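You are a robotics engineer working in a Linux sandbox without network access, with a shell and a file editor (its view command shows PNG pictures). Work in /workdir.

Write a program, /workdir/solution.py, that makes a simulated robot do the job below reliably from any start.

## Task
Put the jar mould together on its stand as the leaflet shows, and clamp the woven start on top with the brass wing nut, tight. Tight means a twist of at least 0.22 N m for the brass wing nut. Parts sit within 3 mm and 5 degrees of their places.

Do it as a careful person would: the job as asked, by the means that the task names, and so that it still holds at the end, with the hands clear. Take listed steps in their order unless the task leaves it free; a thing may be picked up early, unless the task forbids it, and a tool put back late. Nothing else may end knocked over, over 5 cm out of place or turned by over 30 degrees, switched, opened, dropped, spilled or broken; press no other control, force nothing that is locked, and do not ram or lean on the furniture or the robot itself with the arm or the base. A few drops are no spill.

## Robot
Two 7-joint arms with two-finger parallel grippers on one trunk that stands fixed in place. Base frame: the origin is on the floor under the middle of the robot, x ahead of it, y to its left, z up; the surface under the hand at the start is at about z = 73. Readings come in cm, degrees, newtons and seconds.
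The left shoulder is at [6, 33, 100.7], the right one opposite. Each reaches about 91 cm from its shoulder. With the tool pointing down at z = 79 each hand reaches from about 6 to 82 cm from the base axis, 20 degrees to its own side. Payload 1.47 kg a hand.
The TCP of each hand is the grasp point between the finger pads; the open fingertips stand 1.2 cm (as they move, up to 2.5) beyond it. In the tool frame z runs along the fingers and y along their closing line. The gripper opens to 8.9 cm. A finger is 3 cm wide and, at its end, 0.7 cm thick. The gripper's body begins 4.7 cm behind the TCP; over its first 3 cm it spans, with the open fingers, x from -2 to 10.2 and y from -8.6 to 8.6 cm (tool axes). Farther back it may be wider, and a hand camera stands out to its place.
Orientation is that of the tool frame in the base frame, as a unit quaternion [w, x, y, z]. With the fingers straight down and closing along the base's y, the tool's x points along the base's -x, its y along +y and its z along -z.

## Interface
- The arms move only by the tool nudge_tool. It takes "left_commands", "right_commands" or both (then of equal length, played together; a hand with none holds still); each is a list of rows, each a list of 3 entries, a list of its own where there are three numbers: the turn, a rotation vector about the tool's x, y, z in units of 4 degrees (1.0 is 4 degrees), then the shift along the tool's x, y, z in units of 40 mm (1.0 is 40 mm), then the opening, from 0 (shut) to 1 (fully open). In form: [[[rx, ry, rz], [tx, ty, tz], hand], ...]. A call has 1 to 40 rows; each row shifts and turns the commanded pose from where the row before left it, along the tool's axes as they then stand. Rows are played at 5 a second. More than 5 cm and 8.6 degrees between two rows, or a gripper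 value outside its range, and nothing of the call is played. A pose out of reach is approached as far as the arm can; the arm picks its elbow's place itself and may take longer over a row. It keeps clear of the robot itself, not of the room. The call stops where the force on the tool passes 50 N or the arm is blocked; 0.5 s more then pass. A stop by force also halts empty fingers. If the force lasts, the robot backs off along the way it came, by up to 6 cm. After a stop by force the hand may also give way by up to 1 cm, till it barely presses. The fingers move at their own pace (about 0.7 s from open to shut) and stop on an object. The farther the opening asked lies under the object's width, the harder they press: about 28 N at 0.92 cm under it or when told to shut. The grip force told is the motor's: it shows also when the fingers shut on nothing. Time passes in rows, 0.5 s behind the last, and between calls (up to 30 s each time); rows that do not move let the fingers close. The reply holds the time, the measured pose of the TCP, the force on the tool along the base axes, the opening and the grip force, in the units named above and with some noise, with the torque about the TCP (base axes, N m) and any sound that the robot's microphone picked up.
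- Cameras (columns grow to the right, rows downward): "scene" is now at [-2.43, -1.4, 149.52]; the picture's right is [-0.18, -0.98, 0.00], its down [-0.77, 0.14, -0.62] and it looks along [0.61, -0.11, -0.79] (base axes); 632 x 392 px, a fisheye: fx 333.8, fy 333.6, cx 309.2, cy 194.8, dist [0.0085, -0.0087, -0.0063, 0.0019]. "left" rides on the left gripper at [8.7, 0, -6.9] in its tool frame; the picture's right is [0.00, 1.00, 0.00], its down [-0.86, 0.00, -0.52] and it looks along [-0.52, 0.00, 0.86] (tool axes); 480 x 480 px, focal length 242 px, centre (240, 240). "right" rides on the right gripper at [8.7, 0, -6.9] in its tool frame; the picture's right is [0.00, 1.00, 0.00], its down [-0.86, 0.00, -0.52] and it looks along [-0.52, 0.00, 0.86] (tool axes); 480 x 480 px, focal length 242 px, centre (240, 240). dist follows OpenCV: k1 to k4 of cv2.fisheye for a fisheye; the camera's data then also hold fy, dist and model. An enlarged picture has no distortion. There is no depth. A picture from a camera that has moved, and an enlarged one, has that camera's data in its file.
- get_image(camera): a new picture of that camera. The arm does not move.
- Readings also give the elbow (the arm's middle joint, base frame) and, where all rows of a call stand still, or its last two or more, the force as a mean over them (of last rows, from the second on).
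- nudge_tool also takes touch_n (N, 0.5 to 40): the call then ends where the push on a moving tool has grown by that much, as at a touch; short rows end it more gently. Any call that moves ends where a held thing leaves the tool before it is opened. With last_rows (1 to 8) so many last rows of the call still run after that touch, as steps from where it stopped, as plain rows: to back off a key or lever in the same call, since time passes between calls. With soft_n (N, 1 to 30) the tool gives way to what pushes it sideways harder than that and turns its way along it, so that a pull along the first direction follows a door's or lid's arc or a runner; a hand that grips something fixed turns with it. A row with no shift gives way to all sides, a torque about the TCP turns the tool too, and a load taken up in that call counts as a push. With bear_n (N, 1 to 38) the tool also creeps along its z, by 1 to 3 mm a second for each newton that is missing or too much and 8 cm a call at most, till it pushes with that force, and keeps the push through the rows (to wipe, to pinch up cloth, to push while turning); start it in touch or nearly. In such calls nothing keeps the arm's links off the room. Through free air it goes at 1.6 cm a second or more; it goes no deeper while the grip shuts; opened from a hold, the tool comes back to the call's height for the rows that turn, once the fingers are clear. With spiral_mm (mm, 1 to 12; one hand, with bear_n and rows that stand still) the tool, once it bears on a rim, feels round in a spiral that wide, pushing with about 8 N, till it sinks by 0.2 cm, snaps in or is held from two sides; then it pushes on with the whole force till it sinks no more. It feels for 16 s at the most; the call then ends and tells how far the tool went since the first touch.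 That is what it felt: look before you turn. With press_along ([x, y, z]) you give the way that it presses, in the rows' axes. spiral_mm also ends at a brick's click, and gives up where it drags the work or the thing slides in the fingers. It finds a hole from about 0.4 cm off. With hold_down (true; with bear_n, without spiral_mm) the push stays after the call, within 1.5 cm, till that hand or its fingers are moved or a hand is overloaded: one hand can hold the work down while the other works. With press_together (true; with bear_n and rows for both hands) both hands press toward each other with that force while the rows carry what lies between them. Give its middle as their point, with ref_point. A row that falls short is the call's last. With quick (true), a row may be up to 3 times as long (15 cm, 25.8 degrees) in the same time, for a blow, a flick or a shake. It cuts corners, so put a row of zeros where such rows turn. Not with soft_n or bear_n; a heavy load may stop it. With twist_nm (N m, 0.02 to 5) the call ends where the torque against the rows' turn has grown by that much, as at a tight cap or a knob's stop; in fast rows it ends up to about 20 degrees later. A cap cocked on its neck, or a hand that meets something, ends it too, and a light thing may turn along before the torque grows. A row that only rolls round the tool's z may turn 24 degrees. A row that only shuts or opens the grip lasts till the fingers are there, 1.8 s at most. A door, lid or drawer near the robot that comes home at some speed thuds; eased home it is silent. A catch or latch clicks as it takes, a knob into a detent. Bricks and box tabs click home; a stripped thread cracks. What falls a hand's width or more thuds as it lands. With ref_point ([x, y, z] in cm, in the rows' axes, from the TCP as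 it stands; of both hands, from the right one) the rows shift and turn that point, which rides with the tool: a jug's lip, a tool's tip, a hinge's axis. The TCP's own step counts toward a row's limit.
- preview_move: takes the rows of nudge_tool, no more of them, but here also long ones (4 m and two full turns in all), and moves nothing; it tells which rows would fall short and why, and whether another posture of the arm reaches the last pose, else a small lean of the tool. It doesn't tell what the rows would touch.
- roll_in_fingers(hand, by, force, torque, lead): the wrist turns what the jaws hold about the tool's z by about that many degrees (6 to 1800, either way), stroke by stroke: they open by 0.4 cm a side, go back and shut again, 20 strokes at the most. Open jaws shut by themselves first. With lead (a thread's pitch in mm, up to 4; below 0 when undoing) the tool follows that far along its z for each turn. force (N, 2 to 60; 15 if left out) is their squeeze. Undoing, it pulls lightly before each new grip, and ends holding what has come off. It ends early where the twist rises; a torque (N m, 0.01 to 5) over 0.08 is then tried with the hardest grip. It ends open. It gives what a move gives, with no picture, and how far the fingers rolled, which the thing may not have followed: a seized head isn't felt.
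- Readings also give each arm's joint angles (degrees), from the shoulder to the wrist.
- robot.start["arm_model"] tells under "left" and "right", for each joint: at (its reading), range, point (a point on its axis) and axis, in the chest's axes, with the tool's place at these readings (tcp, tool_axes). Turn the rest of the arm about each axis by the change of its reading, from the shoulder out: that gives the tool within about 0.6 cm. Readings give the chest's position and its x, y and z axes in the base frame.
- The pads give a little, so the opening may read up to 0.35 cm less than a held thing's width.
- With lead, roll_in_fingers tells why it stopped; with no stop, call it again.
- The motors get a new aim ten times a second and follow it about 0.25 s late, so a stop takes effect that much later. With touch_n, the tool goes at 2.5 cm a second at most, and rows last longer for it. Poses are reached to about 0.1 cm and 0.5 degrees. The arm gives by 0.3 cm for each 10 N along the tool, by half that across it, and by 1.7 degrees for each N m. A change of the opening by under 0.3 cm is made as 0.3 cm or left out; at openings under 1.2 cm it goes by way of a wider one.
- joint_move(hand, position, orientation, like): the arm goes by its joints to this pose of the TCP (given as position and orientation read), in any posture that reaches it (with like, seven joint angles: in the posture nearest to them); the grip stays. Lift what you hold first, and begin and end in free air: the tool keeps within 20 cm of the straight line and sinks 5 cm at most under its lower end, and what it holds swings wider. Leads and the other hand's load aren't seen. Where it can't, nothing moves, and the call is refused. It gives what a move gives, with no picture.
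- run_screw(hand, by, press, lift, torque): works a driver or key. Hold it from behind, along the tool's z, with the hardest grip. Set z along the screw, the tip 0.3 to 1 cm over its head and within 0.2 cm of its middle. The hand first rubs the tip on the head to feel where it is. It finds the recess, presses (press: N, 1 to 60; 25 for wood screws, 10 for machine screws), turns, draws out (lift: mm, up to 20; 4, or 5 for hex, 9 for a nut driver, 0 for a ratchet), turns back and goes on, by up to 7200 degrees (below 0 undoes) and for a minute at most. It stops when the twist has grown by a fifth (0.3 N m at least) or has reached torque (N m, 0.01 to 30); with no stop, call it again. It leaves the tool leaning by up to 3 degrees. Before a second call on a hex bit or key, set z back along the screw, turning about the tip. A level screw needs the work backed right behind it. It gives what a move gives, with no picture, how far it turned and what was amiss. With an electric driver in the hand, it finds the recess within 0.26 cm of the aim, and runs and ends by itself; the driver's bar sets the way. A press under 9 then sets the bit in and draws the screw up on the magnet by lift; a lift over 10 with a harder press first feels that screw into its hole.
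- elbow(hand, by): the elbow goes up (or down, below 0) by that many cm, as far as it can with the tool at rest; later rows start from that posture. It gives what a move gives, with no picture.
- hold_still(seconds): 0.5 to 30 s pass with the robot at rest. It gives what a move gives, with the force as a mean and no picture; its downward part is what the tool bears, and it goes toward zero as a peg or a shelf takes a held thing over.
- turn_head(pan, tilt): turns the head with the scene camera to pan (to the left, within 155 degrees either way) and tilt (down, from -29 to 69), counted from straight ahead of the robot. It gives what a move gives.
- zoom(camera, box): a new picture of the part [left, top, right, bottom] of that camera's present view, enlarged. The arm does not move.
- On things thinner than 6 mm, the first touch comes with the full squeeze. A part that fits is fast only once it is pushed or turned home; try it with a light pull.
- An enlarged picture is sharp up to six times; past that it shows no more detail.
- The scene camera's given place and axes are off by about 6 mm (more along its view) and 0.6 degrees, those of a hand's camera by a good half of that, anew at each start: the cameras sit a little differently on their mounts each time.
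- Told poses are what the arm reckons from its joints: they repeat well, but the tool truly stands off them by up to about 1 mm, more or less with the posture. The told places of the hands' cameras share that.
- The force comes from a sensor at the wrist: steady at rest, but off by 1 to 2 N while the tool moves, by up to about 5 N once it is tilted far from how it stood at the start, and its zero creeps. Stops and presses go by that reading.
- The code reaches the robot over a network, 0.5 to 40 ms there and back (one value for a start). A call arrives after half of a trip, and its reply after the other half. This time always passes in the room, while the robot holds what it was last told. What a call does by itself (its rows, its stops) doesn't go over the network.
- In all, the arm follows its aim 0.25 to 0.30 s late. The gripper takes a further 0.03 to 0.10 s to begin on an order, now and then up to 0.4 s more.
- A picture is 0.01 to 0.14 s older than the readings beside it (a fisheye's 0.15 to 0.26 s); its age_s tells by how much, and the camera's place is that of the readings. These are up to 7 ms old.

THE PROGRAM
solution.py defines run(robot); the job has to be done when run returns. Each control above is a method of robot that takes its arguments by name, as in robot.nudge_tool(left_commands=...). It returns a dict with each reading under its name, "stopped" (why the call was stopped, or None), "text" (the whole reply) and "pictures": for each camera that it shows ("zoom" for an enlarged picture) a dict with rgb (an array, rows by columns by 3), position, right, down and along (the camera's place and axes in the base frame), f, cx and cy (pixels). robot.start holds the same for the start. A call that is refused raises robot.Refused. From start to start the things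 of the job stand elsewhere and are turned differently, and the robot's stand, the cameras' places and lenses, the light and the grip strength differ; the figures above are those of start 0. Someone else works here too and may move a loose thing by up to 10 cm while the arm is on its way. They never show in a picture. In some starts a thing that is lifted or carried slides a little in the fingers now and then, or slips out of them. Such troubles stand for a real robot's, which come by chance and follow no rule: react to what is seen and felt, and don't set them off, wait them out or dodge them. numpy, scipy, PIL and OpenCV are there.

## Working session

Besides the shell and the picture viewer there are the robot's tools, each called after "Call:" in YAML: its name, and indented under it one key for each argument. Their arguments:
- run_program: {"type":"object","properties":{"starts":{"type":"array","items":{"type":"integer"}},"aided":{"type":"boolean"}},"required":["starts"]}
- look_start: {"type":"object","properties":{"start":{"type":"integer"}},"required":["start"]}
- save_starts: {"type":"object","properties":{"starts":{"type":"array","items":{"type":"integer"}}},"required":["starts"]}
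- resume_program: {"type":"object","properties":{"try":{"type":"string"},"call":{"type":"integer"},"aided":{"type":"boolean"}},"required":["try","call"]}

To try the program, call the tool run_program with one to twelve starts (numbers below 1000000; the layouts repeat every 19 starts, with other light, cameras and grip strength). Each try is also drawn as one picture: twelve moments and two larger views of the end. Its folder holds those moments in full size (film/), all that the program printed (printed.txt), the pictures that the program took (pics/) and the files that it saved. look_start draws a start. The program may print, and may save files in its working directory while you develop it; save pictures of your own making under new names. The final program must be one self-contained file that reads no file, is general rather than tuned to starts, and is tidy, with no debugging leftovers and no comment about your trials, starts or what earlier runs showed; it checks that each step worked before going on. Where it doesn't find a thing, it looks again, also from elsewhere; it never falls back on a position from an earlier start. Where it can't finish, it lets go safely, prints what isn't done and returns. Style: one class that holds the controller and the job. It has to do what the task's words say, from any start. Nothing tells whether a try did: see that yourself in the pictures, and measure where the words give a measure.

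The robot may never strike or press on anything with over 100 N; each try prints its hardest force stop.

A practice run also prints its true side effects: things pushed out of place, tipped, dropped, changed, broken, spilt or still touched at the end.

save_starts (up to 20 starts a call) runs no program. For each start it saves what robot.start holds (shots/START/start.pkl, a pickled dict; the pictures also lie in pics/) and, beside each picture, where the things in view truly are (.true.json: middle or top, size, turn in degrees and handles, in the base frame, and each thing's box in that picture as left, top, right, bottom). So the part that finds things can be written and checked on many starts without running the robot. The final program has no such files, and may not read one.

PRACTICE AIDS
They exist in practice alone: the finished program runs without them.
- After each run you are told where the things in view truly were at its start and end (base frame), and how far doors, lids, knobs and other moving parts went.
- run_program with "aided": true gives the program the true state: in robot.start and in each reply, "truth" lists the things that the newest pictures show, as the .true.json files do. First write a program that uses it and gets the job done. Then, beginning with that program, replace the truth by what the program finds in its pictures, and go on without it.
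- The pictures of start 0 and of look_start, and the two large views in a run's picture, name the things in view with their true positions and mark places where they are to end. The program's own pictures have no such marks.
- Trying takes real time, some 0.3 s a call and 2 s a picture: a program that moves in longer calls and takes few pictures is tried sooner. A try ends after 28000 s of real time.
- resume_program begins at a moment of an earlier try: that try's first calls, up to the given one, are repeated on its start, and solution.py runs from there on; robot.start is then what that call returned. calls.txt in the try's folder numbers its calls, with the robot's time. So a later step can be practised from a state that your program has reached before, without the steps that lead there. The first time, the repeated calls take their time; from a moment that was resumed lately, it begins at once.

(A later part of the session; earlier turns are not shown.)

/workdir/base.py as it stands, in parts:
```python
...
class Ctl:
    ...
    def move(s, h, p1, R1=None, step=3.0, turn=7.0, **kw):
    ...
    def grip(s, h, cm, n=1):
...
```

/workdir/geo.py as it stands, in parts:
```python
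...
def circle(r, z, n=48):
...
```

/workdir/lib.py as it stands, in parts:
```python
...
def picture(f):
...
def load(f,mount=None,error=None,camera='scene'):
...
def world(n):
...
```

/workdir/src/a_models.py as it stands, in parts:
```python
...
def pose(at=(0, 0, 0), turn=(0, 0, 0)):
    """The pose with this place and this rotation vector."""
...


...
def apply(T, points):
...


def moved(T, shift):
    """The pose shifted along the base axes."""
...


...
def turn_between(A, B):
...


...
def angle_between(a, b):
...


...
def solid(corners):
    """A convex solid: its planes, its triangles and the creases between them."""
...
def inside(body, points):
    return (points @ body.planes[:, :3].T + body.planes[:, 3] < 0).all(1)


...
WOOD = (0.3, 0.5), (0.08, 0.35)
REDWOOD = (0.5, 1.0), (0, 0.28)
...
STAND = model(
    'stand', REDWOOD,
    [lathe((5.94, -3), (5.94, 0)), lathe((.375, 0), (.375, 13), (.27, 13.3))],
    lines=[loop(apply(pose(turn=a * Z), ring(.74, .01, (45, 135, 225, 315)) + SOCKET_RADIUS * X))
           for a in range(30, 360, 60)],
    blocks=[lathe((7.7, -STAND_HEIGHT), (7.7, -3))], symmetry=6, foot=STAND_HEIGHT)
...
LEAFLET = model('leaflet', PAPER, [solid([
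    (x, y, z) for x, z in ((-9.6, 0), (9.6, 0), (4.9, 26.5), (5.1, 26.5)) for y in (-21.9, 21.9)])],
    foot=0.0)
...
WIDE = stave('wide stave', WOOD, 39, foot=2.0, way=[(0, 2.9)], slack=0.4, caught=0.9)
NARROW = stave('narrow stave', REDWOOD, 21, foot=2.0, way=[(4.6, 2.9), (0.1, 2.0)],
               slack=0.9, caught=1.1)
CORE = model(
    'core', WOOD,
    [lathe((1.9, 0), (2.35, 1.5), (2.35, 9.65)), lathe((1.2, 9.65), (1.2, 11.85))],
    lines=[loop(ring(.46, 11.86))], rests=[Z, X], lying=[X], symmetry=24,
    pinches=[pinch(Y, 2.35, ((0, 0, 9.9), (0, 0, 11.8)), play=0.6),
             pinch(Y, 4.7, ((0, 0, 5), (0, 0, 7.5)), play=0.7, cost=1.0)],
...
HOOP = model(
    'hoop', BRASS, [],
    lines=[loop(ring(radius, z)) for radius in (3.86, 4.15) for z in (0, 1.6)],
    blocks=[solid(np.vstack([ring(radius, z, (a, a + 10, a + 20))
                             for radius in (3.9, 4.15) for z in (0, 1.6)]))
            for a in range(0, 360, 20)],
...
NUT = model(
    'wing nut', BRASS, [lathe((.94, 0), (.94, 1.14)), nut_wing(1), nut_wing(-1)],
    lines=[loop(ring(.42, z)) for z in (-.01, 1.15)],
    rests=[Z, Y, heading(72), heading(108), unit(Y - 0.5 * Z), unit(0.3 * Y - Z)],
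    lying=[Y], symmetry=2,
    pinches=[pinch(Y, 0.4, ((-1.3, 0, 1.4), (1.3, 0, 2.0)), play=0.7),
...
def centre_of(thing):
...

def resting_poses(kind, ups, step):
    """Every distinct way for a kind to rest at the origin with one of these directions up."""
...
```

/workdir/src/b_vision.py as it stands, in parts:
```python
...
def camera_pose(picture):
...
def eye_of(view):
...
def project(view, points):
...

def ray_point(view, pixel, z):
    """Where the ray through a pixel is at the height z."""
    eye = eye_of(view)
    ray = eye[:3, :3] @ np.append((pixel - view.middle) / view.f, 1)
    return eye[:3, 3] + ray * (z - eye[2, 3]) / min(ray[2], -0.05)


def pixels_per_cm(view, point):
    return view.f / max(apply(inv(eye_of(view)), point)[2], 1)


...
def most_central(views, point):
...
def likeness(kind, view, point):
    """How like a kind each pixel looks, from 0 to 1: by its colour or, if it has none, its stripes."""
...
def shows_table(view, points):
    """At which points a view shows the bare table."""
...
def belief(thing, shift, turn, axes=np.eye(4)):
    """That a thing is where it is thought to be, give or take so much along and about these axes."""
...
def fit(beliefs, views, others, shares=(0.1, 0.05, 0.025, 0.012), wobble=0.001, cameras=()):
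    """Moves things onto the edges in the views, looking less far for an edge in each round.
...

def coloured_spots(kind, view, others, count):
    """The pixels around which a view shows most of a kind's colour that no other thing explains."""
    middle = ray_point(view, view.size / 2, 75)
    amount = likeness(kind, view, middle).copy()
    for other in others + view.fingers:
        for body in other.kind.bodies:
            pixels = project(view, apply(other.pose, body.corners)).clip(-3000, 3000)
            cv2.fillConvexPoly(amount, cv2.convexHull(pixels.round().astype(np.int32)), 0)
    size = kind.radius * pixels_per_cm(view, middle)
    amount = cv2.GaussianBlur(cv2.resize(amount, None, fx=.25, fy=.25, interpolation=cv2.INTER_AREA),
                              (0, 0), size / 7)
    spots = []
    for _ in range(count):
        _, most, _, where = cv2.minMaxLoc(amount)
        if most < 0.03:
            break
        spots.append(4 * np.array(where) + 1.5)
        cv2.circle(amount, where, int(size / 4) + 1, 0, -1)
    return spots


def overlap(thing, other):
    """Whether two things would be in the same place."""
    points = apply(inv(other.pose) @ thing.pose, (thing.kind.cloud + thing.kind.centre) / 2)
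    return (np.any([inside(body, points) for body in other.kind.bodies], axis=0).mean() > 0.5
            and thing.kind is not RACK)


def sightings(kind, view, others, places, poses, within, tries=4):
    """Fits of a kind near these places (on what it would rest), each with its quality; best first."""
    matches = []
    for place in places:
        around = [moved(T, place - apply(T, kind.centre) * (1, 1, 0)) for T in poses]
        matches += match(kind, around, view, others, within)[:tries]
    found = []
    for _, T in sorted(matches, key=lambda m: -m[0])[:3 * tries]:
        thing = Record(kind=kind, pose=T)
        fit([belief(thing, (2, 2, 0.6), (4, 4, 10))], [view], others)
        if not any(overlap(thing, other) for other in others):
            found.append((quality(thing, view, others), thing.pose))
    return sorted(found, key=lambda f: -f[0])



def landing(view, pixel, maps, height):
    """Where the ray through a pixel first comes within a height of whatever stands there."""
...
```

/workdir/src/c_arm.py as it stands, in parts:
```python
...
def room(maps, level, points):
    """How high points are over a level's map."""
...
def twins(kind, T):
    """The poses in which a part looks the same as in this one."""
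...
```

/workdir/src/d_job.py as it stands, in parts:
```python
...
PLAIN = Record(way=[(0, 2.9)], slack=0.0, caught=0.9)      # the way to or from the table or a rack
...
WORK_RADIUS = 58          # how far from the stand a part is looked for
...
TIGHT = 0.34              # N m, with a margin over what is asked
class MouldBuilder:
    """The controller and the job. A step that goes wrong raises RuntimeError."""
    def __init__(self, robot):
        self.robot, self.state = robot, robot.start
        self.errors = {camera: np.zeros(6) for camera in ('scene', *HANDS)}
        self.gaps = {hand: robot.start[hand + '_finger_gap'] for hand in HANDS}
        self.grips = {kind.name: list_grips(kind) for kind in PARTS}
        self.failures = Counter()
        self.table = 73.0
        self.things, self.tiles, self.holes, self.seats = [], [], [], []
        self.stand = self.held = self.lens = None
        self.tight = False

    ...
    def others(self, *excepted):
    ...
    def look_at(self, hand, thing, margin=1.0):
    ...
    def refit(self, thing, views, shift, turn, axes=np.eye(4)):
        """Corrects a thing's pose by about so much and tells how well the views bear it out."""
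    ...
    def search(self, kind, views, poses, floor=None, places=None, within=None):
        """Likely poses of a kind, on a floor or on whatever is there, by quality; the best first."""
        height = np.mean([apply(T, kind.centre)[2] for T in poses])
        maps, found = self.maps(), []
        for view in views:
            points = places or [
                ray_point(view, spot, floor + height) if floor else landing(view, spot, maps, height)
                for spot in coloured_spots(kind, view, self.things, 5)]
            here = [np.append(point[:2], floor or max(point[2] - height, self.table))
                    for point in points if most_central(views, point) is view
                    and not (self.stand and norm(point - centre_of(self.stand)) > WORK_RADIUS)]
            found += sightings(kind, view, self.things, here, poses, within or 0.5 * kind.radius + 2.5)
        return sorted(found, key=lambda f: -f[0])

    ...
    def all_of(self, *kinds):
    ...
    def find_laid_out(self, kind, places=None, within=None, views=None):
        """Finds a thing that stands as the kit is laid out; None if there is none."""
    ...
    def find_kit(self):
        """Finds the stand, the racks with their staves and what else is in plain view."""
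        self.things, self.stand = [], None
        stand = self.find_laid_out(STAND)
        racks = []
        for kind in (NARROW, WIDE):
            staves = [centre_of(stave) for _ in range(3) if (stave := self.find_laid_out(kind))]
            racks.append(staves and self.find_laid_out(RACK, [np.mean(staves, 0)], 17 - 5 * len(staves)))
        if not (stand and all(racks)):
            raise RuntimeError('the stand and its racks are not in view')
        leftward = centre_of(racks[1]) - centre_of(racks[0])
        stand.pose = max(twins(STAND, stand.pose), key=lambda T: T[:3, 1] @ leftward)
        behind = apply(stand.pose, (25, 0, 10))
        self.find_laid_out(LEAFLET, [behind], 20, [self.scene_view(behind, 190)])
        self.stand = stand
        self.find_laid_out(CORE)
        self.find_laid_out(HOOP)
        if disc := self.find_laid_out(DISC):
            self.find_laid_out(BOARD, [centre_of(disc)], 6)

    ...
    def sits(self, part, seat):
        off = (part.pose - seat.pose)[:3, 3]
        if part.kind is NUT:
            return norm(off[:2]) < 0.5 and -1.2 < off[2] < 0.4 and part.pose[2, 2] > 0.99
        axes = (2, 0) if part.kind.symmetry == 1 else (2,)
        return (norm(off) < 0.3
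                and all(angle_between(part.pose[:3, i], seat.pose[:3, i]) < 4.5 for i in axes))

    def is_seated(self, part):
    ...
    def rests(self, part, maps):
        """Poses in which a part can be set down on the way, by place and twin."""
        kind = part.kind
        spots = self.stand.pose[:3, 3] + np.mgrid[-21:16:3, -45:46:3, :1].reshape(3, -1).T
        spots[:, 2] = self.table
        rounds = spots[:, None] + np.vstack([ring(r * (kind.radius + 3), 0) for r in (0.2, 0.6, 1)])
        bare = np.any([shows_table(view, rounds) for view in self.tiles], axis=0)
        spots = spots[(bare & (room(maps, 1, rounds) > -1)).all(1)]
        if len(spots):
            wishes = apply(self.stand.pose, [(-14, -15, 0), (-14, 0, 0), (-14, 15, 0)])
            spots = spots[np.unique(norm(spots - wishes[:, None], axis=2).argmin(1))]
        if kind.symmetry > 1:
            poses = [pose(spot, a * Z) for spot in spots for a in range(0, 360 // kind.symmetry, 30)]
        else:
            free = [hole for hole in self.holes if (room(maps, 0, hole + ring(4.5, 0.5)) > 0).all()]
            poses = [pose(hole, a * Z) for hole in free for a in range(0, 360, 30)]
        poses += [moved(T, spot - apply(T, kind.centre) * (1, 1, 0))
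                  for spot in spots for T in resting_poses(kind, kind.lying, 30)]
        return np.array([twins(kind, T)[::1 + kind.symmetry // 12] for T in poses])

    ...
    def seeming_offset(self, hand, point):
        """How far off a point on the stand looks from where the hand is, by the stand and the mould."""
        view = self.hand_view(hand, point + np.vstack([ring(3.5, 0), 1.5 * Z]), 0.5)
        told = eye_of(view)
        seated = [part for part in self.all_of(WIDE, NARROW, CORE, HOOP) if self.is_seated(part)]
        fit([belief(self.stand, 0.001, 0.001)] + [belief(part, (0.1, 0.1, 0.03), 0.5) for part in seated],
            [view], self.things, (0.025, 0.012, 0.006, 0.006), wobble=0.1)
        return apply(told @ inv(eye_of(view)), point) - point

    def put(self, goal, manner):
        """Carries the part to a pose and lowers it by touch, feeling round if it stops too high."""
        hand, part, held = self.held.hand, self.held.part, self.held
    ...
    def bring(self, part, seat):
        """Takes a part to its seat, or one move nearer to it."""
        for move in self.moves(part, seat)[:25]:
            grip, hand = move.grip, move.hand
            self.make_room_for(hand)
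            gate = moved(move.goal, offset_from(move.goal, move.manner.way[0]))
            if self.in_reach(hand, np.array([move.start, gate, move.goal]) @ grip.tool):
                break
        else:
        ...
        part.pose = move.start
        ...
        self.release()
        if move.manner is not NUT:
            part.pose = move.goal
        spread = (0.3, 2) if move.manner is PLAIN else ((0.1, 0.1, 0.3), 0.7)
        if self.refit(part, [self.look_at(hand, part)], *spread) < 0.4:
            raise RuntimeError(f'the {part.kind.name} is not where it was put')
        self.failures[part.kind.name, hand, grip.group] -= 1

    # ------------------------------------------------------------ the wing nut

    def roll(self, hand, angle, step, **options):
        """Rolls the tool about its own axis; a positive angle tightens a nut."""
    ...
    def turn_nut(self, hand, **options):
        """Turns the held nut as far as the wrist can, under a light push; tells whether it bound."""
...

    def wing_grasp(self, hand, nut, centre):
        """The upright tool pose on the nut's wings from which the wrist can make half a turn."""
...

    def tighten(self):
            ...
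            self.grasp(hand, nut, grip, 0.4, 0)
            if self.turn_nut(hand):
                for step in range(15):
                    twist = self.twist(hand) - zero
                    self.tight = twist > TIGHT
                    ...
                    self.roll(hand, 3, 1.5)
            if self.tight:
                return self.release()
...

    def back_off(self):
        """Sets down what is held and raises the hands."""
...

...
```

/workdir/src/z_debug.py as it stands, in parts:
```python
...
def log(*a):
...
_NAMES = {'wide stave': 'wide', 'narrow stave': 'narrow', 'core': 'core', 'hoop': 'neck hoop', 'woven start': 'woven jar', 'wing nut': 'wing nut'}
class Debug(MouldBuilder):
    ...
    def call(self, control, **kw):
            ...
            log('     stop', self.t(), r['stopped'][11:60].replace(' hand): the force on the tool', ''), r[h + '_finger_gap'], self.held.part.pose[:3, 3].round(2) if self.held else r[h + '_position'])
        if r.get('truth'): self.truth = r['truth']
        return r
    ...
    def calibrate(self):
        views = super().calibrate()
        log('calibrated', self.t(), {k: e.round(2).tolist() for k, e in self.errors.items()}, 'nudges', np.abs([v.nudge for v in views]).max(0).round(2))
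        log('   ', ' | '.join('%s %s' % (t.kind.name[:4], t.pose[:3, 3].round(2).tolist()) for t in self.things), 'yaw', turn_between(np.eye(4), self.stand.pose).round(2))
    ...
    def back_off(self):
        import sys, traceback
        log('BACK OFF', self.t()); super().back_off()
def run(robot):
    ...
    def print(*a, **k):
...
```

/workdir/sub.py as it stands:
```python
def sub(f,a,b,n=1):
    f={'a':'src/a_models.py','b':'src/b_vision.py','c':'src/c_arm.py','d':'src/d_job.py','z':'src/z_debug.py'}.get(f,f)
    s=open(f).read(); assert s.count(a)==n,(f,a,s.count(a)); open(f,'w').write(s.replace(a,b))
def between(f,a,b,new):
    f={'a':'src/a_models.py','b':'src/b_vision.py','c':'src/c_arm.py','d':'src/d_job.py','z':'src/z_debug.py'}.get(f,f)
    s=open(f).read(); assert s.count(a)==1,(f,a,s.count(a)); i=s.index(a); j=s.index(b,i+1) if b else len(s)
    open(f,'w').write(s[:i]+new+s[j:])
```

View /workdir/v/a.png

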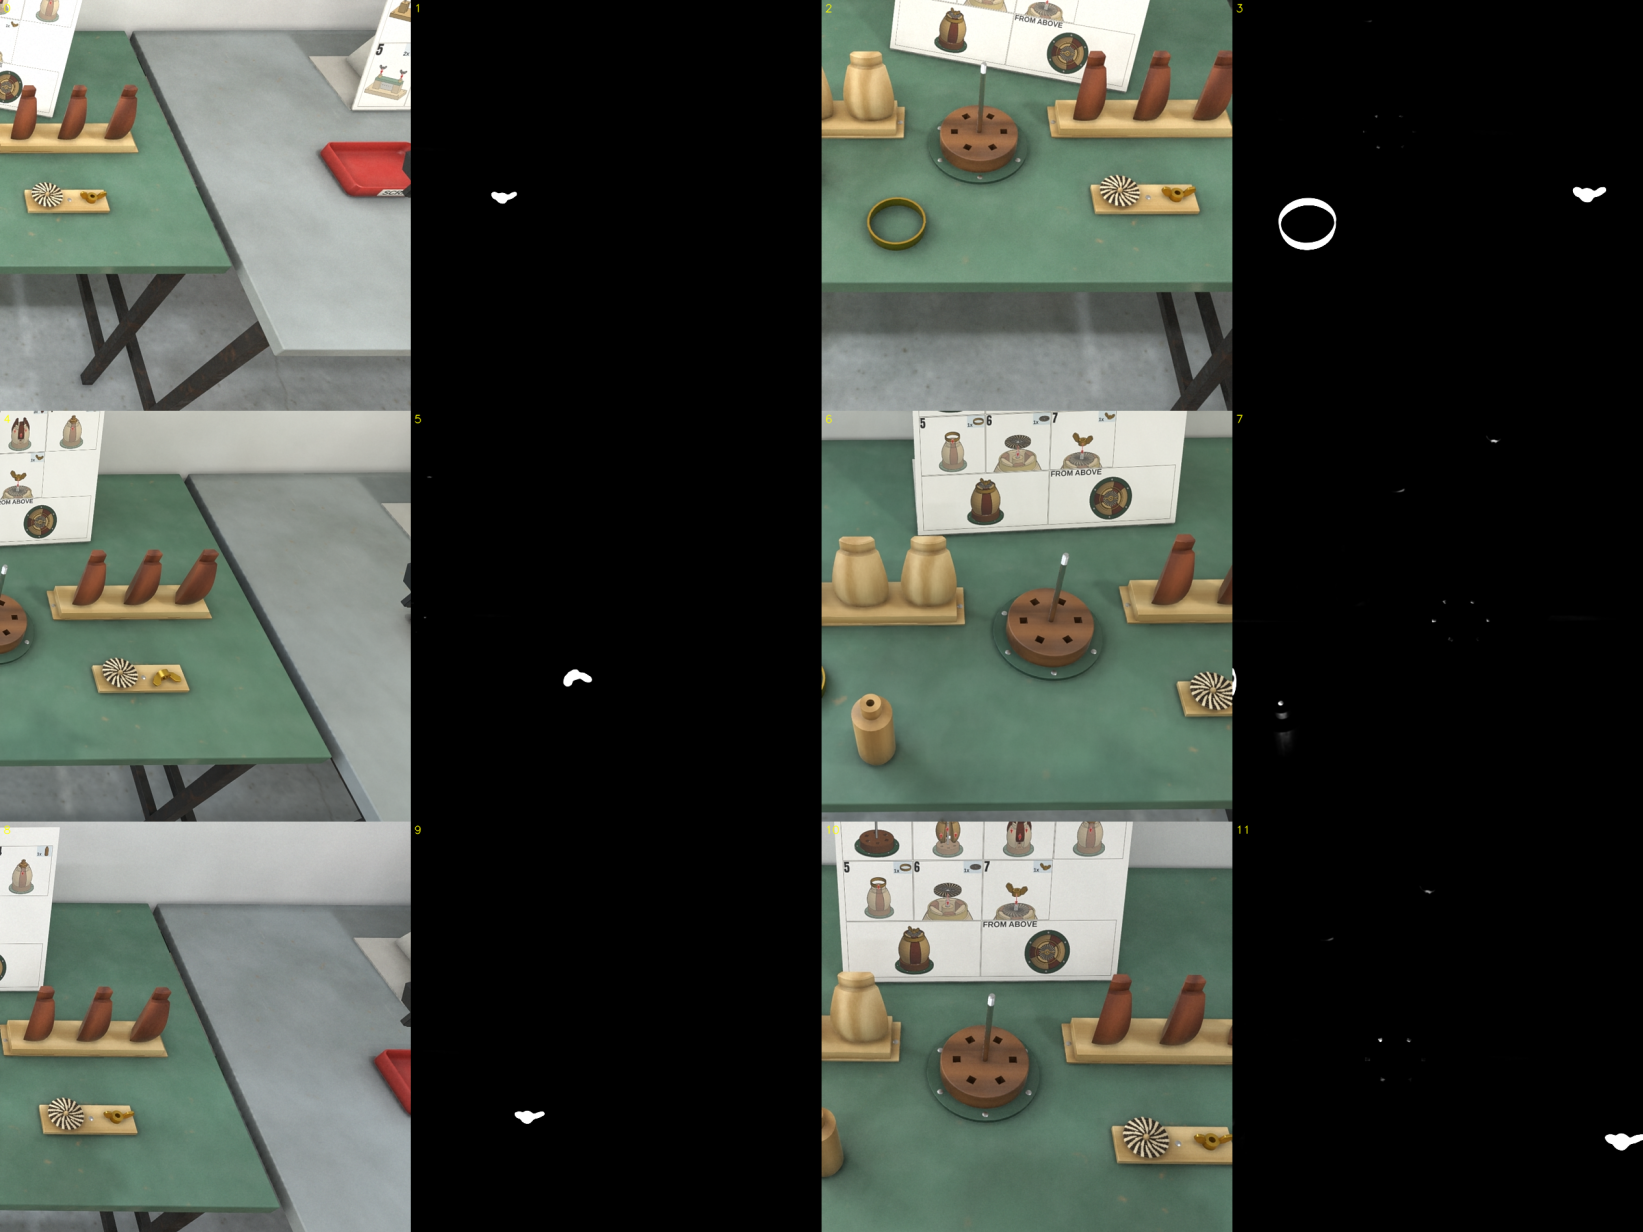

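```bash
cd /workdir && for n in 1 9; do echo == $n; grep -v "inspect.*wing nut False" runs/026_start$n/log.txt | grep -v "nowhere\|BACK OFF" | cut -c1-215 | tail -n +3 | sed 's/   */ /g'; done
```

```text
== 1
 inspect [1416 2955s] wing nut True d120 [0.71, 0.91] from (58.4,-35.85,73.4) yaw89 to (57.99,-35.53,73.75) yaw90 TRUE [58.0, -35.5, 75.0] yaw -90.0 tilt 0
PICK [1418 2963s] wide stave left group 100 depth 1.91 cost 2.6 (74.01,10.04,74.98) yaw-180 -> seat (69.1,-10.7,76.37) yaw-90
 refit [1421 2972s] d121 q 0.78 d [ 0.04 0.12 -0.1 ] [0.5 0. 0. ] at [74.05 10.21 74.88] TRUE [73.4, 10.0, 80.3] yaw -180.0 tilt 0
 refit [1428 2979s] d122 q 0.76 d [ 0.05 0.02 -0.14] [-0.2 0.1 1. ] at [74.03 10.24 77.19] TRUE [73.5, 10.1, 82.7] yaw -179.0 tilt 0
 held gap 1.36
 refit [1430 2985s] d123 q 0.92 d [ 0.21 0.06 -0.02] [ 0.2 -0.1 0.1] at [ 69.23 -10.62 79.27] TRUE [69.1, -11.2, 84.7] yaw -91.0 tilt 0
 offset [ 0.06 -0.01 0.04] d124
 stop [1434 2989s] row 9 (left changed 1.36 [ 69.18 -10.74 77.15]
 put [1434 2989s] [ 0.08 -0.05 0.78] [-0.9, -0.5, 0.4]
 refit [1437 2992s] d125 q 0.95 d [ 0.07 0.05 -0.04] [0.1 0. 0.6] at [ 69.16 -10.65 76.33] TRUE [69.0, -11.3, 81.7] yaw -89.0 tilt 0
PICK [1438 2992s] wide stave left group 0 depth 1.60 cost 6.0 (73.98,19.51,74.98) yaw-179 -> REST (73.98,19.51,74.98) yaw0
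 refit [1440 3000s] d126 q 0.84 d [ 0.09 0.18 -0.09] [ 0.5 0. -0.4] at [74.07 19.74 74.89] TRUE [73.4, 19.5, 80.3] yaw -180.0 tilt 0
 refit [1447 3007s] d127 q 0.93 d [ 0.02 0.01 -0.1 ] [ 0.1 -0.1 0.5] at [74.16 19.81 77.26] TRUE [73.5, 19.6, 82.7] yaw -179.0 tilt 0
 held gap 1.36
 refit [1449 3014s] d128 q 0.73 d [0.1 0.23 0.1 ] [ 0.4 -0. -1.5] at [73.91 19.81 77.87] TRUE [74.4, 19.6, 83.2] yaw 0.0 tilt 1
 stop [1453 3019s] row 11 (left changed 1.36 [73.99 19.55 74.9 ]
 put [1453 3019s] [ 0.01 0.04 -0.08] [-0.7, -0.7, 2.5]
 refit [1456 3022s] d129 q 0.84 d [ 0.04 0.03 -0.19] [ 0.1 -0.1 1.9] at [74.04 19.54 74.79] TRUE [74.4, 19.4, 80.3] yaw 2.0 tilt 0
PICK [1457 3022s] wide stave left group -99 depth 1.79 cost 2.0 (74.04,19.54,74.79) yaw2 -> seat (72.37,-4.99,76.36) yaw30
 refit [1459 3030s] d130 q 0.79 d [-0.07 0.08 -0.02] [ 0.3 0.1 -0.3] at [73.97 19.64 74.77] TRUE [74.4, 19.4, 80.3] yaw 2.0 tilt 0
 refit [1466 3038s] d131 q 0.82 d [ 0.04 -0.07 -0.01] [-0.1 0.4 0.5] at [73.97 19.55 77.25] TRUE [74.4, 19.4, 82.7] yaw 2.0 tilt 0
 held gap 1.36
 refit [1468 3042s] d132 q 0.92 d [ 0.06 -0.03 0.02] [-0.1 -0. 0. ] at [72.34 -4.98 79.27] TRUE [72.7, -4.8, 84.7] yaw 30.0 tilt 1
 offset [0.06 0.04 0.07] d133
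 put [1473 3047s] [ 0.05 -0.04 -0.17] [-0.8, -1.0, 2.9]
 refit [1476 3050s] d134 q 0.96 d [ 0.03 0.03 -0.13] [ 0.3 -0.2 -0.1] at [72.41 -4.92 76.23] TRUE [72.8, -4.8, 81.7] yaw 30.0 tilt 0
PICK [1477 3050s] wide stave left group 1050 depth 1.60 cost 1.1 (73.96,28.99,75.02) yaw-179 -> seat (65.79,-5.01,76.37) yaw150
 refit [1480 3057s] d135 q 0.59 d [ 0.15 0.17 -0.04] [ 0. 0.3 -1.5] at [74.08 29.15 74.99] TRUE [73.4, 29.0, 80.3] yaw -180.0 tilt 0
 refit [1487 3064s] d136 q 0.81 d [-0.13 0.01 -0.36] [-0. 0.2 1.1] at [73.9 29.22 77.12] TRUE [73.4, 29.1, 82.8] yaw -179.0 tilt 0
 held gap 4.72
 refit [1489 3069s] d137 q 0.75 d [-0.05 0.06 -0.1 ] [-0.4 -1. 1.9] at [65.86 -5. 79.14] TRUE [65.3, -4.9, 84.8] yaw 153.0 tilt 1
 offset [ 0.01 0.09 -0.04] d138
 stop [1493 3073s] row 10 (left changed 4.72 [65.99 -5. 77.25]
 refit [1495 3074s] d139 q 0.74 d [-0.02 -0.03 0.05] [0.1 0.2 0. ] at [65.85 -4.99 79.3 ] TRUE [65.5, -5.0, 85.0] yaw 151.0 tilt 0
 stop [1497 3078s] row 10 (left changed 4.72 [66.08 -4.99 77.29]
 refit [1499 3079s] d140 q 0.86 d [-0.02 0.01 -0.03] [0.1 0.1 1.5] at [66.03 -4.93 79.28] TRUE [65.6, -4.9, 84.9] yaw 151.0 tilt 1
 put [1502 3084s] [ 0. 0.19 -0.38] [-1.9, -2.2, 1.1]
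 refit [1505 3087s] d141 q 0.87 d [-0.03 0.11 -0.11] [ 0.2 -0.1 -0. ] at [65.77 -4.88 76.25] TRUE [65.3, -4.8, 81.7] yaw 150.0 tilt 0
PICK [1508 3096s] narrow stave right group -49 depth 1.43 cost 1.8 (74.17,-23.9,74.98) yaw-180 -> seat (69.07,-3.1,76.37) yaw90
 refit [1511 3104s] d142 q 0.96 d [-0.12 -0.15 -0.07] [0.1 0.3 0.1] at [ 74.02 -24.04 74.9 ] TRUE [73.5, -24.0, 80.3] yaw -180.0 tilt 0
 refit [1518 3111s] d143 q 0.96 d [ 0.02 -0.07 -0.05] [0.2 0.3 0.3] at [ 73.98 -24.14 77.33] TRUE [73.5, -24.1, 82.7] yaw -180.0 tilt 0
 held gap 1.36
 stop [1519 3122s] row 40 (right hand): the held thing left the tool 0.41 [66.11 2.33 82.04]
## Trouble: the narrow stave slipped out of the fingers.
 stop [1520 3123s] row 1 (right hand): the held thing left the tool; 0.41 [64.88, 0.88, 95.47]
 inspect [1534 3146s] narrow stave True d144 [0.9, 0.85] from (61.42,13.5,74.45) z(-0.76,0.65,0.01) x(0,-0.01,1) to (61.58,13.73,74.34) z(-0.76,0.65,0) x(-0.01,-0.01,1) TRUE [57.5, 16.9, 74.9] yaw -31.0 tilt 90
PICK [1535 3146s] narrow stave left group 1451 depth 1.28 cost 12.0 (61.58,13.73,74.34) z(-0.76,0.65,0) x(-0.01,-0.01,1) -> REST (59.31,5.1,74.27) z(-1,0,0) x(0,0,1)
 refit [1538 3156s] d145 q 0.99 d [ 0.01 -0.01 -0.06] [-0.6 -0.4 -0. ] at [61.58 13.71 74.35] TRUE [57.5, 16.9, 74.9] yaw -31.0 tilt 90
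 refit [1545 3163s] d146 q 1.00 d [-0.11 0.16 -0.09] [-1.1 -0.8 -0.7] at [61.43 13.79 76.93] TRUE [57.5, 17.0, 77.4] yaw -33.0 tilt 90
 held gap 2.65
 refit [1547 3166s] d147 q 1.00 d [ 0.14 -0.04 0.02] [-0.1 0.4 -0.1] at [59.42 5.04 77.25] TRUE [54.2, 4.9, 77.9] yaw 12.0 tilt 88
 stop [1551 3171s] row 8 (left changed 2.65 [59.31 5.02 75.64]
 refit [1553 3172s] d148 q 1.00 d [-0.02 0.01 0.23] [ 0.2 -1.8 0.3] at [59.3 5.08 77.54] TRUE [54.1, 4.9, 78.0] yaw -128.0 tilt 90
 stop [1556 3176s] row 7 (left changed 2.65 [59.54 5.17 75.7 ]
 refit [1558 3177s] d149 q 1.00 d [-0.04 0.02 0.19] [ 0.2 -1.6 0.2] at [59.49 5.16 77.45] TRUE [54.2, 5.0, 78.0] yaw -76.0 tilt 90
 stop [1560 3180s] row 7 (left changed 2.65 [59.4 5.21 75.66]
 refit [1562 3181s] d150 q 1.00 d [0.02 0.02 0.18] [ 0.4 -1.7 0.2] at [59.4 5.27 77.53] TRUE [54.1, 5.1, 78.0] yaw -58.0 tilt 90
 stop [1565 3184s] row 7 (left changed 2.65 [59.28 5.2 75.72]
 refit [1567 3186s] d151 q 0.99 d [-0.01 0.01 0.11] [ 0.3 -1.1 0.1] at [59.21 5.25 77.4 ] TRUE [53.9, 5.1, 77.9] yaw -76.0 tilt 90
 stop [1571 3190s] row 8 (left changed 2.65 [59.23 5.09 75.68]
 refit [1573 3191s] d152 q 1.00 d [-0.01 0.01 0.21] [ 0.2 -1.5 0.1] at [59.2 5.11 77.43] TRUE [53.9, 5.0, 78.0] yaw -107.0 tilt 90
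 stop [1575 3194s] row 8 (left changed 2.65 [59.25 4.91 75.72]
 refit [1577 3195s] d153 q 0.99 d [-0.03 -0.01 0.11] [ 0.2 -1.3 -0. ] at [59.18 4.94 77.4 ] TRUE [53.9, 4.8, 78.0] yaw -98.0 tilt 90
 stop [1579 3198s] row 8 (left changed 2.65 [59.44 4.93 75.7 ]
 refit [1581 3200s] d154 q 1.00 d [-0.02 0.04 0.14] [ 0.2 -1.2 0.2] at [59.36 5.03 77.35] TRUE [54.1, 4.8, 77.9] yaw -37.0 tilt 90
## Trouble: the narrow stave does not go into its place.
 stop [1582 3201s] row 5 (left changed 2.65 [59.45 5.01 75.89]
PICK [1595 3222s] narrow stave left group 1226 depth 0.88 cost 6.5 (59.45,5.01,75.89) z(-1,0,-0.02) x(-0.02,0,1) -> seat (69.07,-3.1,76.37) yaw90
 refit [1599 3234s] d155 q 0.99 d [ 0.09 -0.15 0.2 ] [-0.2 1.5 0.1] at [59.53 4.87 75.95] TRUE [54.2, 4.8, 76.5] yaw -39.0 tilt 90
 refit [1604 3240s] d156 q 1.00 d [0.13 0.03 0.03] [ 0. 0.5 -0.7] at [59.62 4.87 78.43] TRUE [54.2, 4.9, 79.0] yaw 14.0 tilt 90
 held gap 2.65
 refit [1606 3246s] d157 q 0.96 d [ 0.16 -0.19 0.04] [-1.8 0.5 0.1] at [69.13 1.1 79.42] TRUE [69.0, 1.8, 84.6] yaw 91.0 tilt 2
 offset [ 0.05 -0.04 0.03] d158
 put [1613 3253s] [0.03 0.09 0.76] [-1.5, 1.5, 3.0]
 refit [1616 3256s] d159 q 0.96 d [0. 0.13 0.22] [-1.3 -0.1 0.2] at [69.09 -3.08 76.6 ] TRUE [69.0, -2.6, 81.7] yaw 90.0 tilt 0
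PICK [1620 3271s] narrow stave right group 100 depth 1.61 cost 2.5 (74.2,-33.39,74.98) yaw180 -> seat (72.38,-8.79,76.37) yaw-30
 refit [1623 3280s] d160 q 0.98 d [-0.19 -0.15 -0.09] [0.7 0.6 0.5] at [ 73.96 -33.47 74.88] TRUE [73.5, -33.5, 80.3] yaw -180.0 tilt 0
 refit [1628 3286s] d161 q 0.98 d [-0.05 0.04 -0.06] [-0. -0.1 0.4] at [ 73.92 -33.49 77.33] TRUE [73.4, -33.5, 82.8] yaw -179.0 tilt 0
 held gap 1.36
 refit [1630 3292s] d162 q 0.98 d [ 0.04 0.14 -0.29] [0.2 0.2 0.3] at [ 76.45 -10.86 78.98] TRUE [77.0, -11.1, 84.4] yaw -30.0 tilt 0
 offset [-0.01 -0.17 0.03] d163
 stop [1637 3300s] row 8 (right changed 1.36 [72.43 -9.05 76.73]
 put [1637 3300s] [ 0.04 -0.26 0.36] [-0.2, 1.3, 1.8]
 refit [1640 3303s] d164 q 0.91 d [-0.09 -0.06 -0.13] [ 0.5 -0.6 0.4] at [72.35 -8.81 76.23] TRUE [72.7, -9.1, 81.7] yaw -30.0 tilt 0
PICK [1641 3303s] narrow stave right group 50 depth 1.30 cost 2.0 (74.27,-42.88,74.93) yaw180 -> seat (65.8,-8.81,76.37) yaw-150
 refit [1643 3309s] d165 q 0.98 d [-0.22 -0.14 -0.07] [0.8 0.5 0.3] at [ 73.99 -42.94 74.85] TRUE [73.5, -43.0, 80.3] yaw -180.0 tilt 0
 refit [1648 3315s] d166 q 0.95 d [ 0.03 0.02 -0.03] [ 0. -0.1 0.7] at [ 74.02 -42.9 77.3 ] TRUE [73.5, -43.0, 82.7] yaw -179.0 tilt 0
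 held gap 1.36
 refit [1650 3319s] d167 q 0.96 d [ 0.01 -0.01 0.03] [ 0. -0. 0.3] at [ 61.82 -11.11 79.37] TRUE [61.4, -11.4, 84.8] yaw -150.0 tilt 0
 offset [-0.04 -0.02 -0.01] d168
 stop [1654 3325s] row 5 (right changed 1.36 [65.71 -8.86 77.28]
 put [1654 3325s] [-0.09 -0.05 0.91] [0.5, 1.5, 1.6]
 refit [1657 3328s] d169 q 0.93 d [-0.16 -0.09 -0.04] [0.2 0.1 0.2] at [65.63 -8.88 76.33] TRUE [65.2, -9.1, 81.7] yaw -150.0 tilt 0
PICK [1658 3328s] core right group 100 depth 2.10 cost 1.8 (61.98,19.55,72.88) yaw-137 -> seat (69.09,-6.9,76.37) yaw-150
 refit [1661 3336s] d170 q 0.97 d [-0.01 0.18 0. ] [ 0.5 -0.4 0.9] at [62.02 19.79 72.88] TRUE [62.0, 19.8, 78.9] yaw 172.0 tilt 0
 refit [1668 3345s] d171 q 0.93 d [ 0.07 0.03 -0.02] [ 0.8 -0.4 0. ] at [62.03 19.75 75.08] TRUE [62.0, 19.7, 81.2] yaw 180.0 tilt 1
 held gap 2.24
 refit [1670 3349s] d172 q 0.95 d [ 0.01 0.02 -0. ] [ 0.2 -0.1 -0.2] at [69. -6.9 91.23] TRUE [69.0, -6.9, 97.3] yaw 166.0 tilt 1
 offset [-0.01 -0.06 0.04] d173
 put [1674 3360s] [ 0.03 -0.05 1.57] [0.1, 1.9, 0.4]
 refit [1677 3364s] d174 q 0.88 d [-0.03 -0.08 -0.03] [ 0.6 -0.3 0.2] at [69.09 -6.92 76.34] TRUE [69.1, -7.0, 82.3] yaw 162.0 tilt 0
PICK [1678 3364s] hoop right group 0 depth 1.50 cost 1.0 (53.4,5.29,73.01) yaw-118 -> seat (69.09,-6.89,86.37) yaw-150
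 refit [1681 3370s] d175 q 0.99 d [-0.19 -0.09 -0.17] [ 0.1 0.1 -0.6] at [53.21 5.19 72.83] TRUE [53.3, 5.3, 73.8] yaw -111.0 tilt 0
 refit [1688 3378s] d176 q 1.00 d [ 0.01 -0. -0. ] [ 0.1 -0.1 0.1] at [53.16 5.14 75.23] TRUE [53.2, 5.3, 76.2] yaw -111.0 tilt 0
 held gap 8.27
 refit [1690 3382s] d177 q 0.99 d [0.03 0.01 0.03] [-0. 0. -0.] at [69.13 -6.84 91.48] TRUE [69.2, -6.8, 92.4] yaw -141.0 tilt 0
 offset [-0.06 -0.08 -0.01] d178
 stop [1695 3389s] row 19 (right change 8.27 [68.97 -6.97 86.27]
 put [1695 3389s] [-0.12 -0.08 -0.1 ] [0.1, 1.3, 1.6]
 refit [1698 3392s] d179 q 0.98 d [-0.13 -0.11 -0.15] [-0.1 -0. 0. ] at [68.96 -7. 86.22] TRUE [69.1, -6.9, 87.2] yaw -142.0 tilt 0
## Trouble: no hand can take the wide stave where it belongs.
## Not done: wide stave, woven start, wing nut
END [1698 3392s] cpu 733
== 9
 inspect [801 1652s] wing nut True d043 [0.81, 0.86] from (43.57,-44.39,74.89) z(-0.98,-0.2,-0.01) x(0.2,-0.98,-0.02) to (43.42,-44.46,74.97) z(-0.98,-0.18,0.01) x(0.18,-0.98,0.01) TRUE [42.3, -44.6, 74.7] yaw -79.0
PICK [802 1652s] wide stave right group 0 depth 1.60 cost 0.7 (58.94,-0.11,75.13) yaw-180 -> seat (53.99,-20.82,76.51) yaw-90
 refit [805 1667s] d044 q 0.89 d [ 0.1 0.08 -0.04] [ 0.4 -0.3 0. ] at [5.906e+01 1.000e-02 7.509e+01] TRUE [58.5, 0.0, 80.3] yaw -180.0 tilt 0
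 refit [812 1675s] d045 q 0.89 d [-0.06 0.03 -0.07] [ 0.2 -0.1 -0.5] at [59.11 0. 77.58] TRUE [58.5, 0.0, 82.8] yaw -180.0 tilt 0
 held gap 1.37
 refit [814 1680s] d046 q 0.94 d [0.14 0.02 0.05] [ 0. -0.3 0.5] at [ 53.99 -20.71 79.52] TRUE [54.0, -21.2, 84.7] yaw -90.0 tilt 0
 offset [-0.03 -0.02 -0.11] d047
 stop [819 1686s] row 12 (right change 1.37 [ 54.07 -20.87 76.49]
 put [819 1686s] [ 0.09 -0.06 -0.02] [-0.6, -0.2, -0.4]
 refit [822 1690s] d048 q 0.97 d [ 0.02 -0.04 0.02] [-0.1 -0. 0. ] at [ 54.01 -20.87 76.52] TRUE [54.0, -21.3, 81.6] yaw -90.0 tilt 0
PICK [823 1690s] wide stave right group 1 depth 1.60 cost 0.7 (59,9.35,75.12) yaw-180 -> seat (57.28,-15.12,76.5) yaw30
 refit [825 1696s] d049 q 0.67 d [ 0.11 -0.02 -0.04] [ 0.5 0.3 -0.4] at [59.09 9.37 75.07] TRUE [58.5, 9.5, 80.3] yaw -180.0 tilt 0
 refit [830 1702s] d050 q 0.73 d [-0.05 -0.08 -0.22] [ 0.6 0.8 -0.2] at [58.99 9.3 77.35] TRUE [58.5, 9.5, 82.8] yaw -180.0 tilt 0
 held gap 1.37
 stop [831 1704s] row 6 (right hand): the held thing left the tool; 0.36 [58.63 6.41 78.64]
## Trouble: the wide stave slipped out of the fingers.
 inspect [847 1734s] wide stave True d051 [0.87, 0.93] from (55.07,8.86,77.29) z(-0.96,0.22,-0.16) x(0.16,0.01,-0.99) to (55.66,8.98,76.44) z(-0.95,0.23,-0.19) x(0.21,0.04,-0.98) TRUE [50.9, 10.2, 74.8] yaw 8.0 tilt
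## Trouble: no hand can take the wide stave where it belongs.
## Trouble: no hand can take the wide stave where it belongs.
## Trouble: no hand can take the wide stave where it belongs.
## Trouble: no hand can take the wide stave where it belongs.
## Not done: wide stave, wide stave, narrow stave, narrow stave, narrow stave, core, hoop, woven start, wing nut
END [864 1765s] cpu 355
```

```bash
cd /workdir && export OMP_NUM_THREADS=1 OPENBLAS_NUM_THREADS=1 && python3 - <<'E'
from sub import *
# vectorised ray_point, table area
between('b',"def ray_point(view, pixel, z):","def pixels_per_cm",'''def ray_point(view, pixels, z):
    """Where the rays through pixels are at the height z."""
    eye = eye_of(view)
    rays = (pixels - view.middle) / view.f @ eye[:3, :2].T + eye[:3, 2]
    return eye[:3, 3] + rays * (z - eye[2, 3]) / np.minimum(rays[..., 2:], -0.05)


''')
between('b',"def coloured_spots(","def overlap(",'''def coloured_spots(kind, view, others, area, count):
    """The pixels over an area around which a view shows most of a kind's colour, unexplained."""
    table = area.corners[:, 2].mean()
    middle = ray_point(view, view.size / 2, table + 2)
    amount = likeness(kind, view, middle).copy()
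    for other in [other for other in others if looks_alike(kind, other.kind)] + view.fingers:
        for body in other.kind.bodies:
            pixels = project(view, apply(other.pose, body.corners)).clip(-3000, 3000)
            hull = cv2.convexHull(pixels.round().astype(np.int32))
            cv2.polylines(cv2.fillConvexPoly(amount, hull, 0), [hull], True, 0, 7)
    amount = cv2.resize(amount, None, fx=.25, fy=.25, interpolation=cv2.INTER_AREA)
    pixels = 4 * np.stack(np.indices(amount.shape)[::-1], -1) + 1.5
    amount *= inside(area, ray_point(view, pixels, table))
    size = kind.radius * pixels_per_cm(view, middle)
    amount, spots = cv2.GaussianBlur(amount, (0, 0), size / 7), []
    for _ in range(count):
        _, most, _, (column, row) = cv2.minMaxLoc(amount)
        if most < 0.03:
            break
        spots.append(pixels[row, column])
        cv2.circle(amount, (column, row), int(size / 4) + 1, 0, -1)
    return spots


def looks_alike(kind, other):
    return (other is LEAFLET or other.colour is kind.colour
            or {kind.colour, other.colour} == {WOOD, REDWOOD})


def bare_table(views, table):
    """A grid of places on the table, and which of them the views show bare."""
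    places = np.moveaxis(np.mgrid[10:110, -90:90, table:table + 0.5][..., 0], 0, -1)
    bare = np.any([shows_table(view, places) for view in views], axis=0).astype(np.uint8)
    _, patches = cv2.connectedComponents(cv2.morphologyEx(bare, cv2.MORPH_OPEN, np.ones((3, 3))))
    return places, patches == np.bincount(patches[bare > 0], minlength=2)[1:].argmax() + 1


''')
sub('b',"    return sorted(found, key=lambda f: -f[0])\n\n\n\ndef landing","    return sorted(found, key=lambda f: -f[0])\n\n\ndef landing")
sub('a',"body.planes[:, 3] < 0).all(1)","body.planes[:, 3] < 0).all(-1)")
sub('d',"for spot in coloured_spots(kind, view, self.things, 5)]","for spot in coloured_spots(kind, view, self.things, self.area, 5)]")
sub('d',"""for point in points if most_central(views, point) is view
                    and not (self.stand and norm(point - centre_of(self.stand)) > WORK_RADIUS)]""","for point in points if most_central(views, point) is view]")
sub('d',"self.stand = self.held = self.lens = None","self.stand = self.area = self.held = self.lens = None")
between('d',"        self.things, self.stand = [], None\n","        racks = []",'''        self.things, self.stand = [], None
        places, bare = bare_table(self.tiles, self.table)
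        if bare.sum() < 500:
            raise RuntimeError('the table is not in view')
        self.area = solid(np.vstack([places[bare] - Z, places[bare] + Z]))
        stand = self.find_laid_out(STAND)
        if not stand:
            raise RuntimeError('the stand is not in view')
        near = places[bare & (norm(places - centre_of(stand), axis=-1) < WORK_RADIUS)]
        self.area = solid(np.vstack([near - Z, near + Z]))
''')
sub('d',"""        if not (stand and all(racks)):
            raise RuntimeError('the stand and its racks are not in view')""","""        if not all(racks):
            raise RuntimeError('the racks are not in view')""")
# seated parts do not drift
between('d',"        seated = [part for part in self.all_of(WIDE, NARROW, CORE, HOOP)","        return apply(told",'''        seated = [part for part in self.all_of(WIDE, NARROW, CORE, HOOP) if self.is_seated(part)]
        beliefs = [belief(part, (0.1, 0.1, 0.03), 0.5) for part in seated]
        fit([belief(self.stand, 0.001, 0.001), *beliefs], [view], self.things,
            (0.025, 0.012, 0.006, 0.006), wobble=0.1)
        for prior in beliefs:
            prior.thing.pose = prior.pose
''')
sub('d',"return (norm(off) < 0.3\n","return (norm(off) < 0.45\n")
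between('d',"        if move.manner is not NUT:\n","        self.failures[part.kind.name, hand, grip.group] -= 1",'''        if move.manner is not NUT:
            part.pose = move.goal
        spread = (0.3, 2) if move.manner is PLAIN else ((0.1, 0.1, 0.3), 0.7)
        if self.refit(part, [self.look_at(hand, part)], *spread) < 0.4:
            self.things = self.others(part)
            raise RuntimeError(f'the {part.kind.name} is not where it was put')
        if self.sits(part, seat) and move.manner is not NUT:
            part.pose = move.goal
''')
# rests
between('d',"        kind = part.kind\n        spots = self.stand","        if kind.symmetry > 1:",'''        kind = part.kind
        places, bare = bare_table(self.tiles, self.table)
        empty = (bare & (room(maps, 1, places) > -1)).astype(np.uint8)
        spots = places[cv2.distanceTransform(empty, cv2.DIST_L2, 5) > kind.radius + 3]
        if len(spots):
            wishes = apply(self.stand.pose, [(-14, -15, 0), (-14, 0, 0), (-14, 15, 0)])
            spots = spots[np.unique(norm(spots - wishes[:, None], axis=2).argmin(1))]
''')
sub('d',"""        poses += [moved(T, spot - apply(T, kind.centre) * (1, 1, 0))
                  for spot in spots for T in resting_poses(kind, kind.lying, 30)]""","""        up = part.pose[2, :3]
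        ups = [*kind.lying] + [up] * all(angle_between(up, other) > 15 for other in (Z, *kind.lying))
        poses += [moved(T, spot - apply(T, kind.centre) * (1, 1, 0))
                  for spot in spots for T in resting_poses(kind, ups, 30)]""")
# tighten
between('d',"            if self.turn_nut(hand):\n","            if self.tight:",'''            if self.turn_nut(hand):
                self.tight = self.pull_tight(hand, zero)
''')
sub('d',"    def wing_grasp(",'''    def pull_tight(self, hand, zero):
        """Turns the nut on by small steps while it resists; tells whether it has come tight."""
        for step in range(18):
            self.roll(hand, 2, 1)
            twist = self.twist(hand) - zero
            if twist > TIGHT:
                return True
            if twist < 0.015 * (step - 4):
                break
        return False

    def wing_grasp(''')
sub('z',"        if r.get('truth'): self.truth = r['truth']","""        if 'sound' in r['text'] or 'hear' in r['text']: log('     SOUND', self.t(), [l for l in r['text'].split('\\n') if 'sound' in l or 'hear' in l])
        if r.get('truth') and r['truth'] is not getattr(self, 'truth', None):
            self.truth = r['truth']; self.seen = getattr(self, 'seen', {})
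            for t in self.truth:
                if any(k in t['name'] for k in ('core', 'neck hoop', 'woven jar', 'wing nut')):
                    old = self.seen.get(t['name']); self.seen[t['name']] = t['centre']
                    if old and norm(np.subtract(old, t['centre'])) > 1 and not (self.held and _NAMES[self.held.part.kind.name] in t['name']): log('     MOVED', self.t(), t['name'], old, t['centre'], t['tilt'])""")
sub('z',"        log('BACK OFF', self.t()); super().back_off()","        log('BACK OFF', self.t()); self.dump(); super().back_off()")
sub('z',"    def back_off(self):","""    def dump(self):
        _pickle.dump(dict(things=[(t.kind.name, t.pose) for t in self.things], errors=self.errors, table=self.table, holes=self.holes, area=self.area and self.area.corners, failures=dict(self.failures)), open('state%d.pkl' % self.calls, 'wb'))
    def back_off(self):""")
sub('z',"        log('calibrated',","        self.dump(); log('calibrated',")
E
cat > t9.py <<'E'
from lib import *
class R: start={'left_finger_gap':8.9,'right_finger_gap':8.9}
B=MouldBuilder(R); ims=[]
for D,n in [(f'runs/026_start{n}/pics/',n) for n in (1,9,15)]+[(f'runs/022_start{n}/pics/',n) for n in (19,22,24,26,28,29,31,33,37)]:
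    fs=sorted(glob.glob(D+'*.png')); sc=[f for f in fs if '005_scene' in f][0]; zs=[f for f in fs if 'zoom' in f][:4]
    m=camera_pose(picture(sc)); e=np.zeros(6)
    if '022' in D: zs=zs[1:]+zs[:1]
    B.tiles=[load(f,m,e) for f in zs[:3]]; full=load(zs[3],m,e); B.scene_view=lambda *a: full
    B.find_kit(); t=time.time()
    f=B.search(NUT,B.tiles,resting_poses(NUT,NUT.rests,15)); w=world(n)[-1]
    print(n,len(B.things),round(time.time()-t),B.area.corners.min(0),B.area.corners.max(0),[(round(float(q),2),(apply(T,NUT.centre)-centre_of(w)).round(1).tolist(),round(min(norm(turn_between(U,T)) for U in twins(NUT,w.pose)))) for q,T in f[:3]])
E
python3 t9.py
```

```text
1 14 3 [ 43. -57.  72.] [109.  50.  74.] [(0.95, [1.0, -0.4, -0.6], 0), (0.95, [1.0, -0.4, -0.5], 3), (0.94, [1.0, -0.4, -0.6], 1)]
9 14 3 [ 28. -66.  72.] [99. 40. 74.] [(0.89, [0.8, 0.1, -0.2], 2), (0.89, [0.8, 0.1, -0.3], 2), (0.88, [0.8, 0.1, -0.2], 2)]
15 14 2 [ 24. -56.  72.] [95. 50. 74.] [(0.95, [0.4, -0.1, -0.8], 1), (0.95, [0.4, -0.1, -0.8], 1), (0.95, [0.4, -0.1, -0.8], 1)]
19 14 3 [ 28. -63.  72.] [97. 44. 74.] [(0.94, [0.2, -1.5, -0.7], 1), (0.94, [-0.1, -1.1, -0.2], 0), (0.94, [-0.1, -1.2, -0.2], 1)]
22 14 3 [ 24. -63.  72.] [94. 44. 74.] [(0.97, [0.1, -1.1, 0.0], 0), (0.97, [0.1, -1.1, -0.1], 1), (0.97, [0.1, -1.1, 0.0], 0)]
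24 14 3 [ 23. -52.  72.] [90. 54. 74.] [(0.97, [-0.8, -0.9, -0.8], 1), (0.97, [-0.8, -0.9, -0.8], 1), (0.97, [-0.8, -0.9, -0.8], 1)]
26 14 3 [ 37. -69.  72.] [107.  37.  74.] [(0.89, [-0.5, 1.9, -0.5], 1), (0.89, [-0.4, 1.9, -0.7], 1), (0.88, [-0.5, 1.9, -0.6], 2)]
28 14 3 [ 28. -64.  72.] [96. 41. 74.] [(0.89, [-0.2, 1.6, -0.7], 1), (0.88, [-0.3, 1.6, -0.5], 1), (0.88, [-0.3, 1.7, -0.5], 1)]
29 14 3 [ 28. -72.  72.] [99. 35. 74.] [(0.96, [0.4, -0.8, -0.7], 1), (0.96, [0.4, -0.8, -0.7], 1), (0.96, [0.1, -0.5, -0.3], 0)]
31 14 2 [ 23. -65.  72.] [91. 41. 74.] [(0.99, [-0.7, 0.8, -0.8], 0), (0.99, [-0.7, 0.8, -0.8], 0), (0.99, [-0.7, 0.8, -0.8], 0)]
33 14 3 [ 33. -56.  72.] [103.  50.  74.] [(0.97, [0.5, 0.0, -0.8], 1), (0.97, [0.4, 0.0, -0.8], 1), (0.97, [0.5, 0.0, -0.8], 1)]
37 14 2 [ 28. -61.  72.] [97. 46. 74.] [(0.95, [-0.4, 0.4, -0.7], 0), (0.95, [-0.4, 0.4, -0.7], 0), (0.95, [-0.3, 0.4, -0.8], 0)]
```

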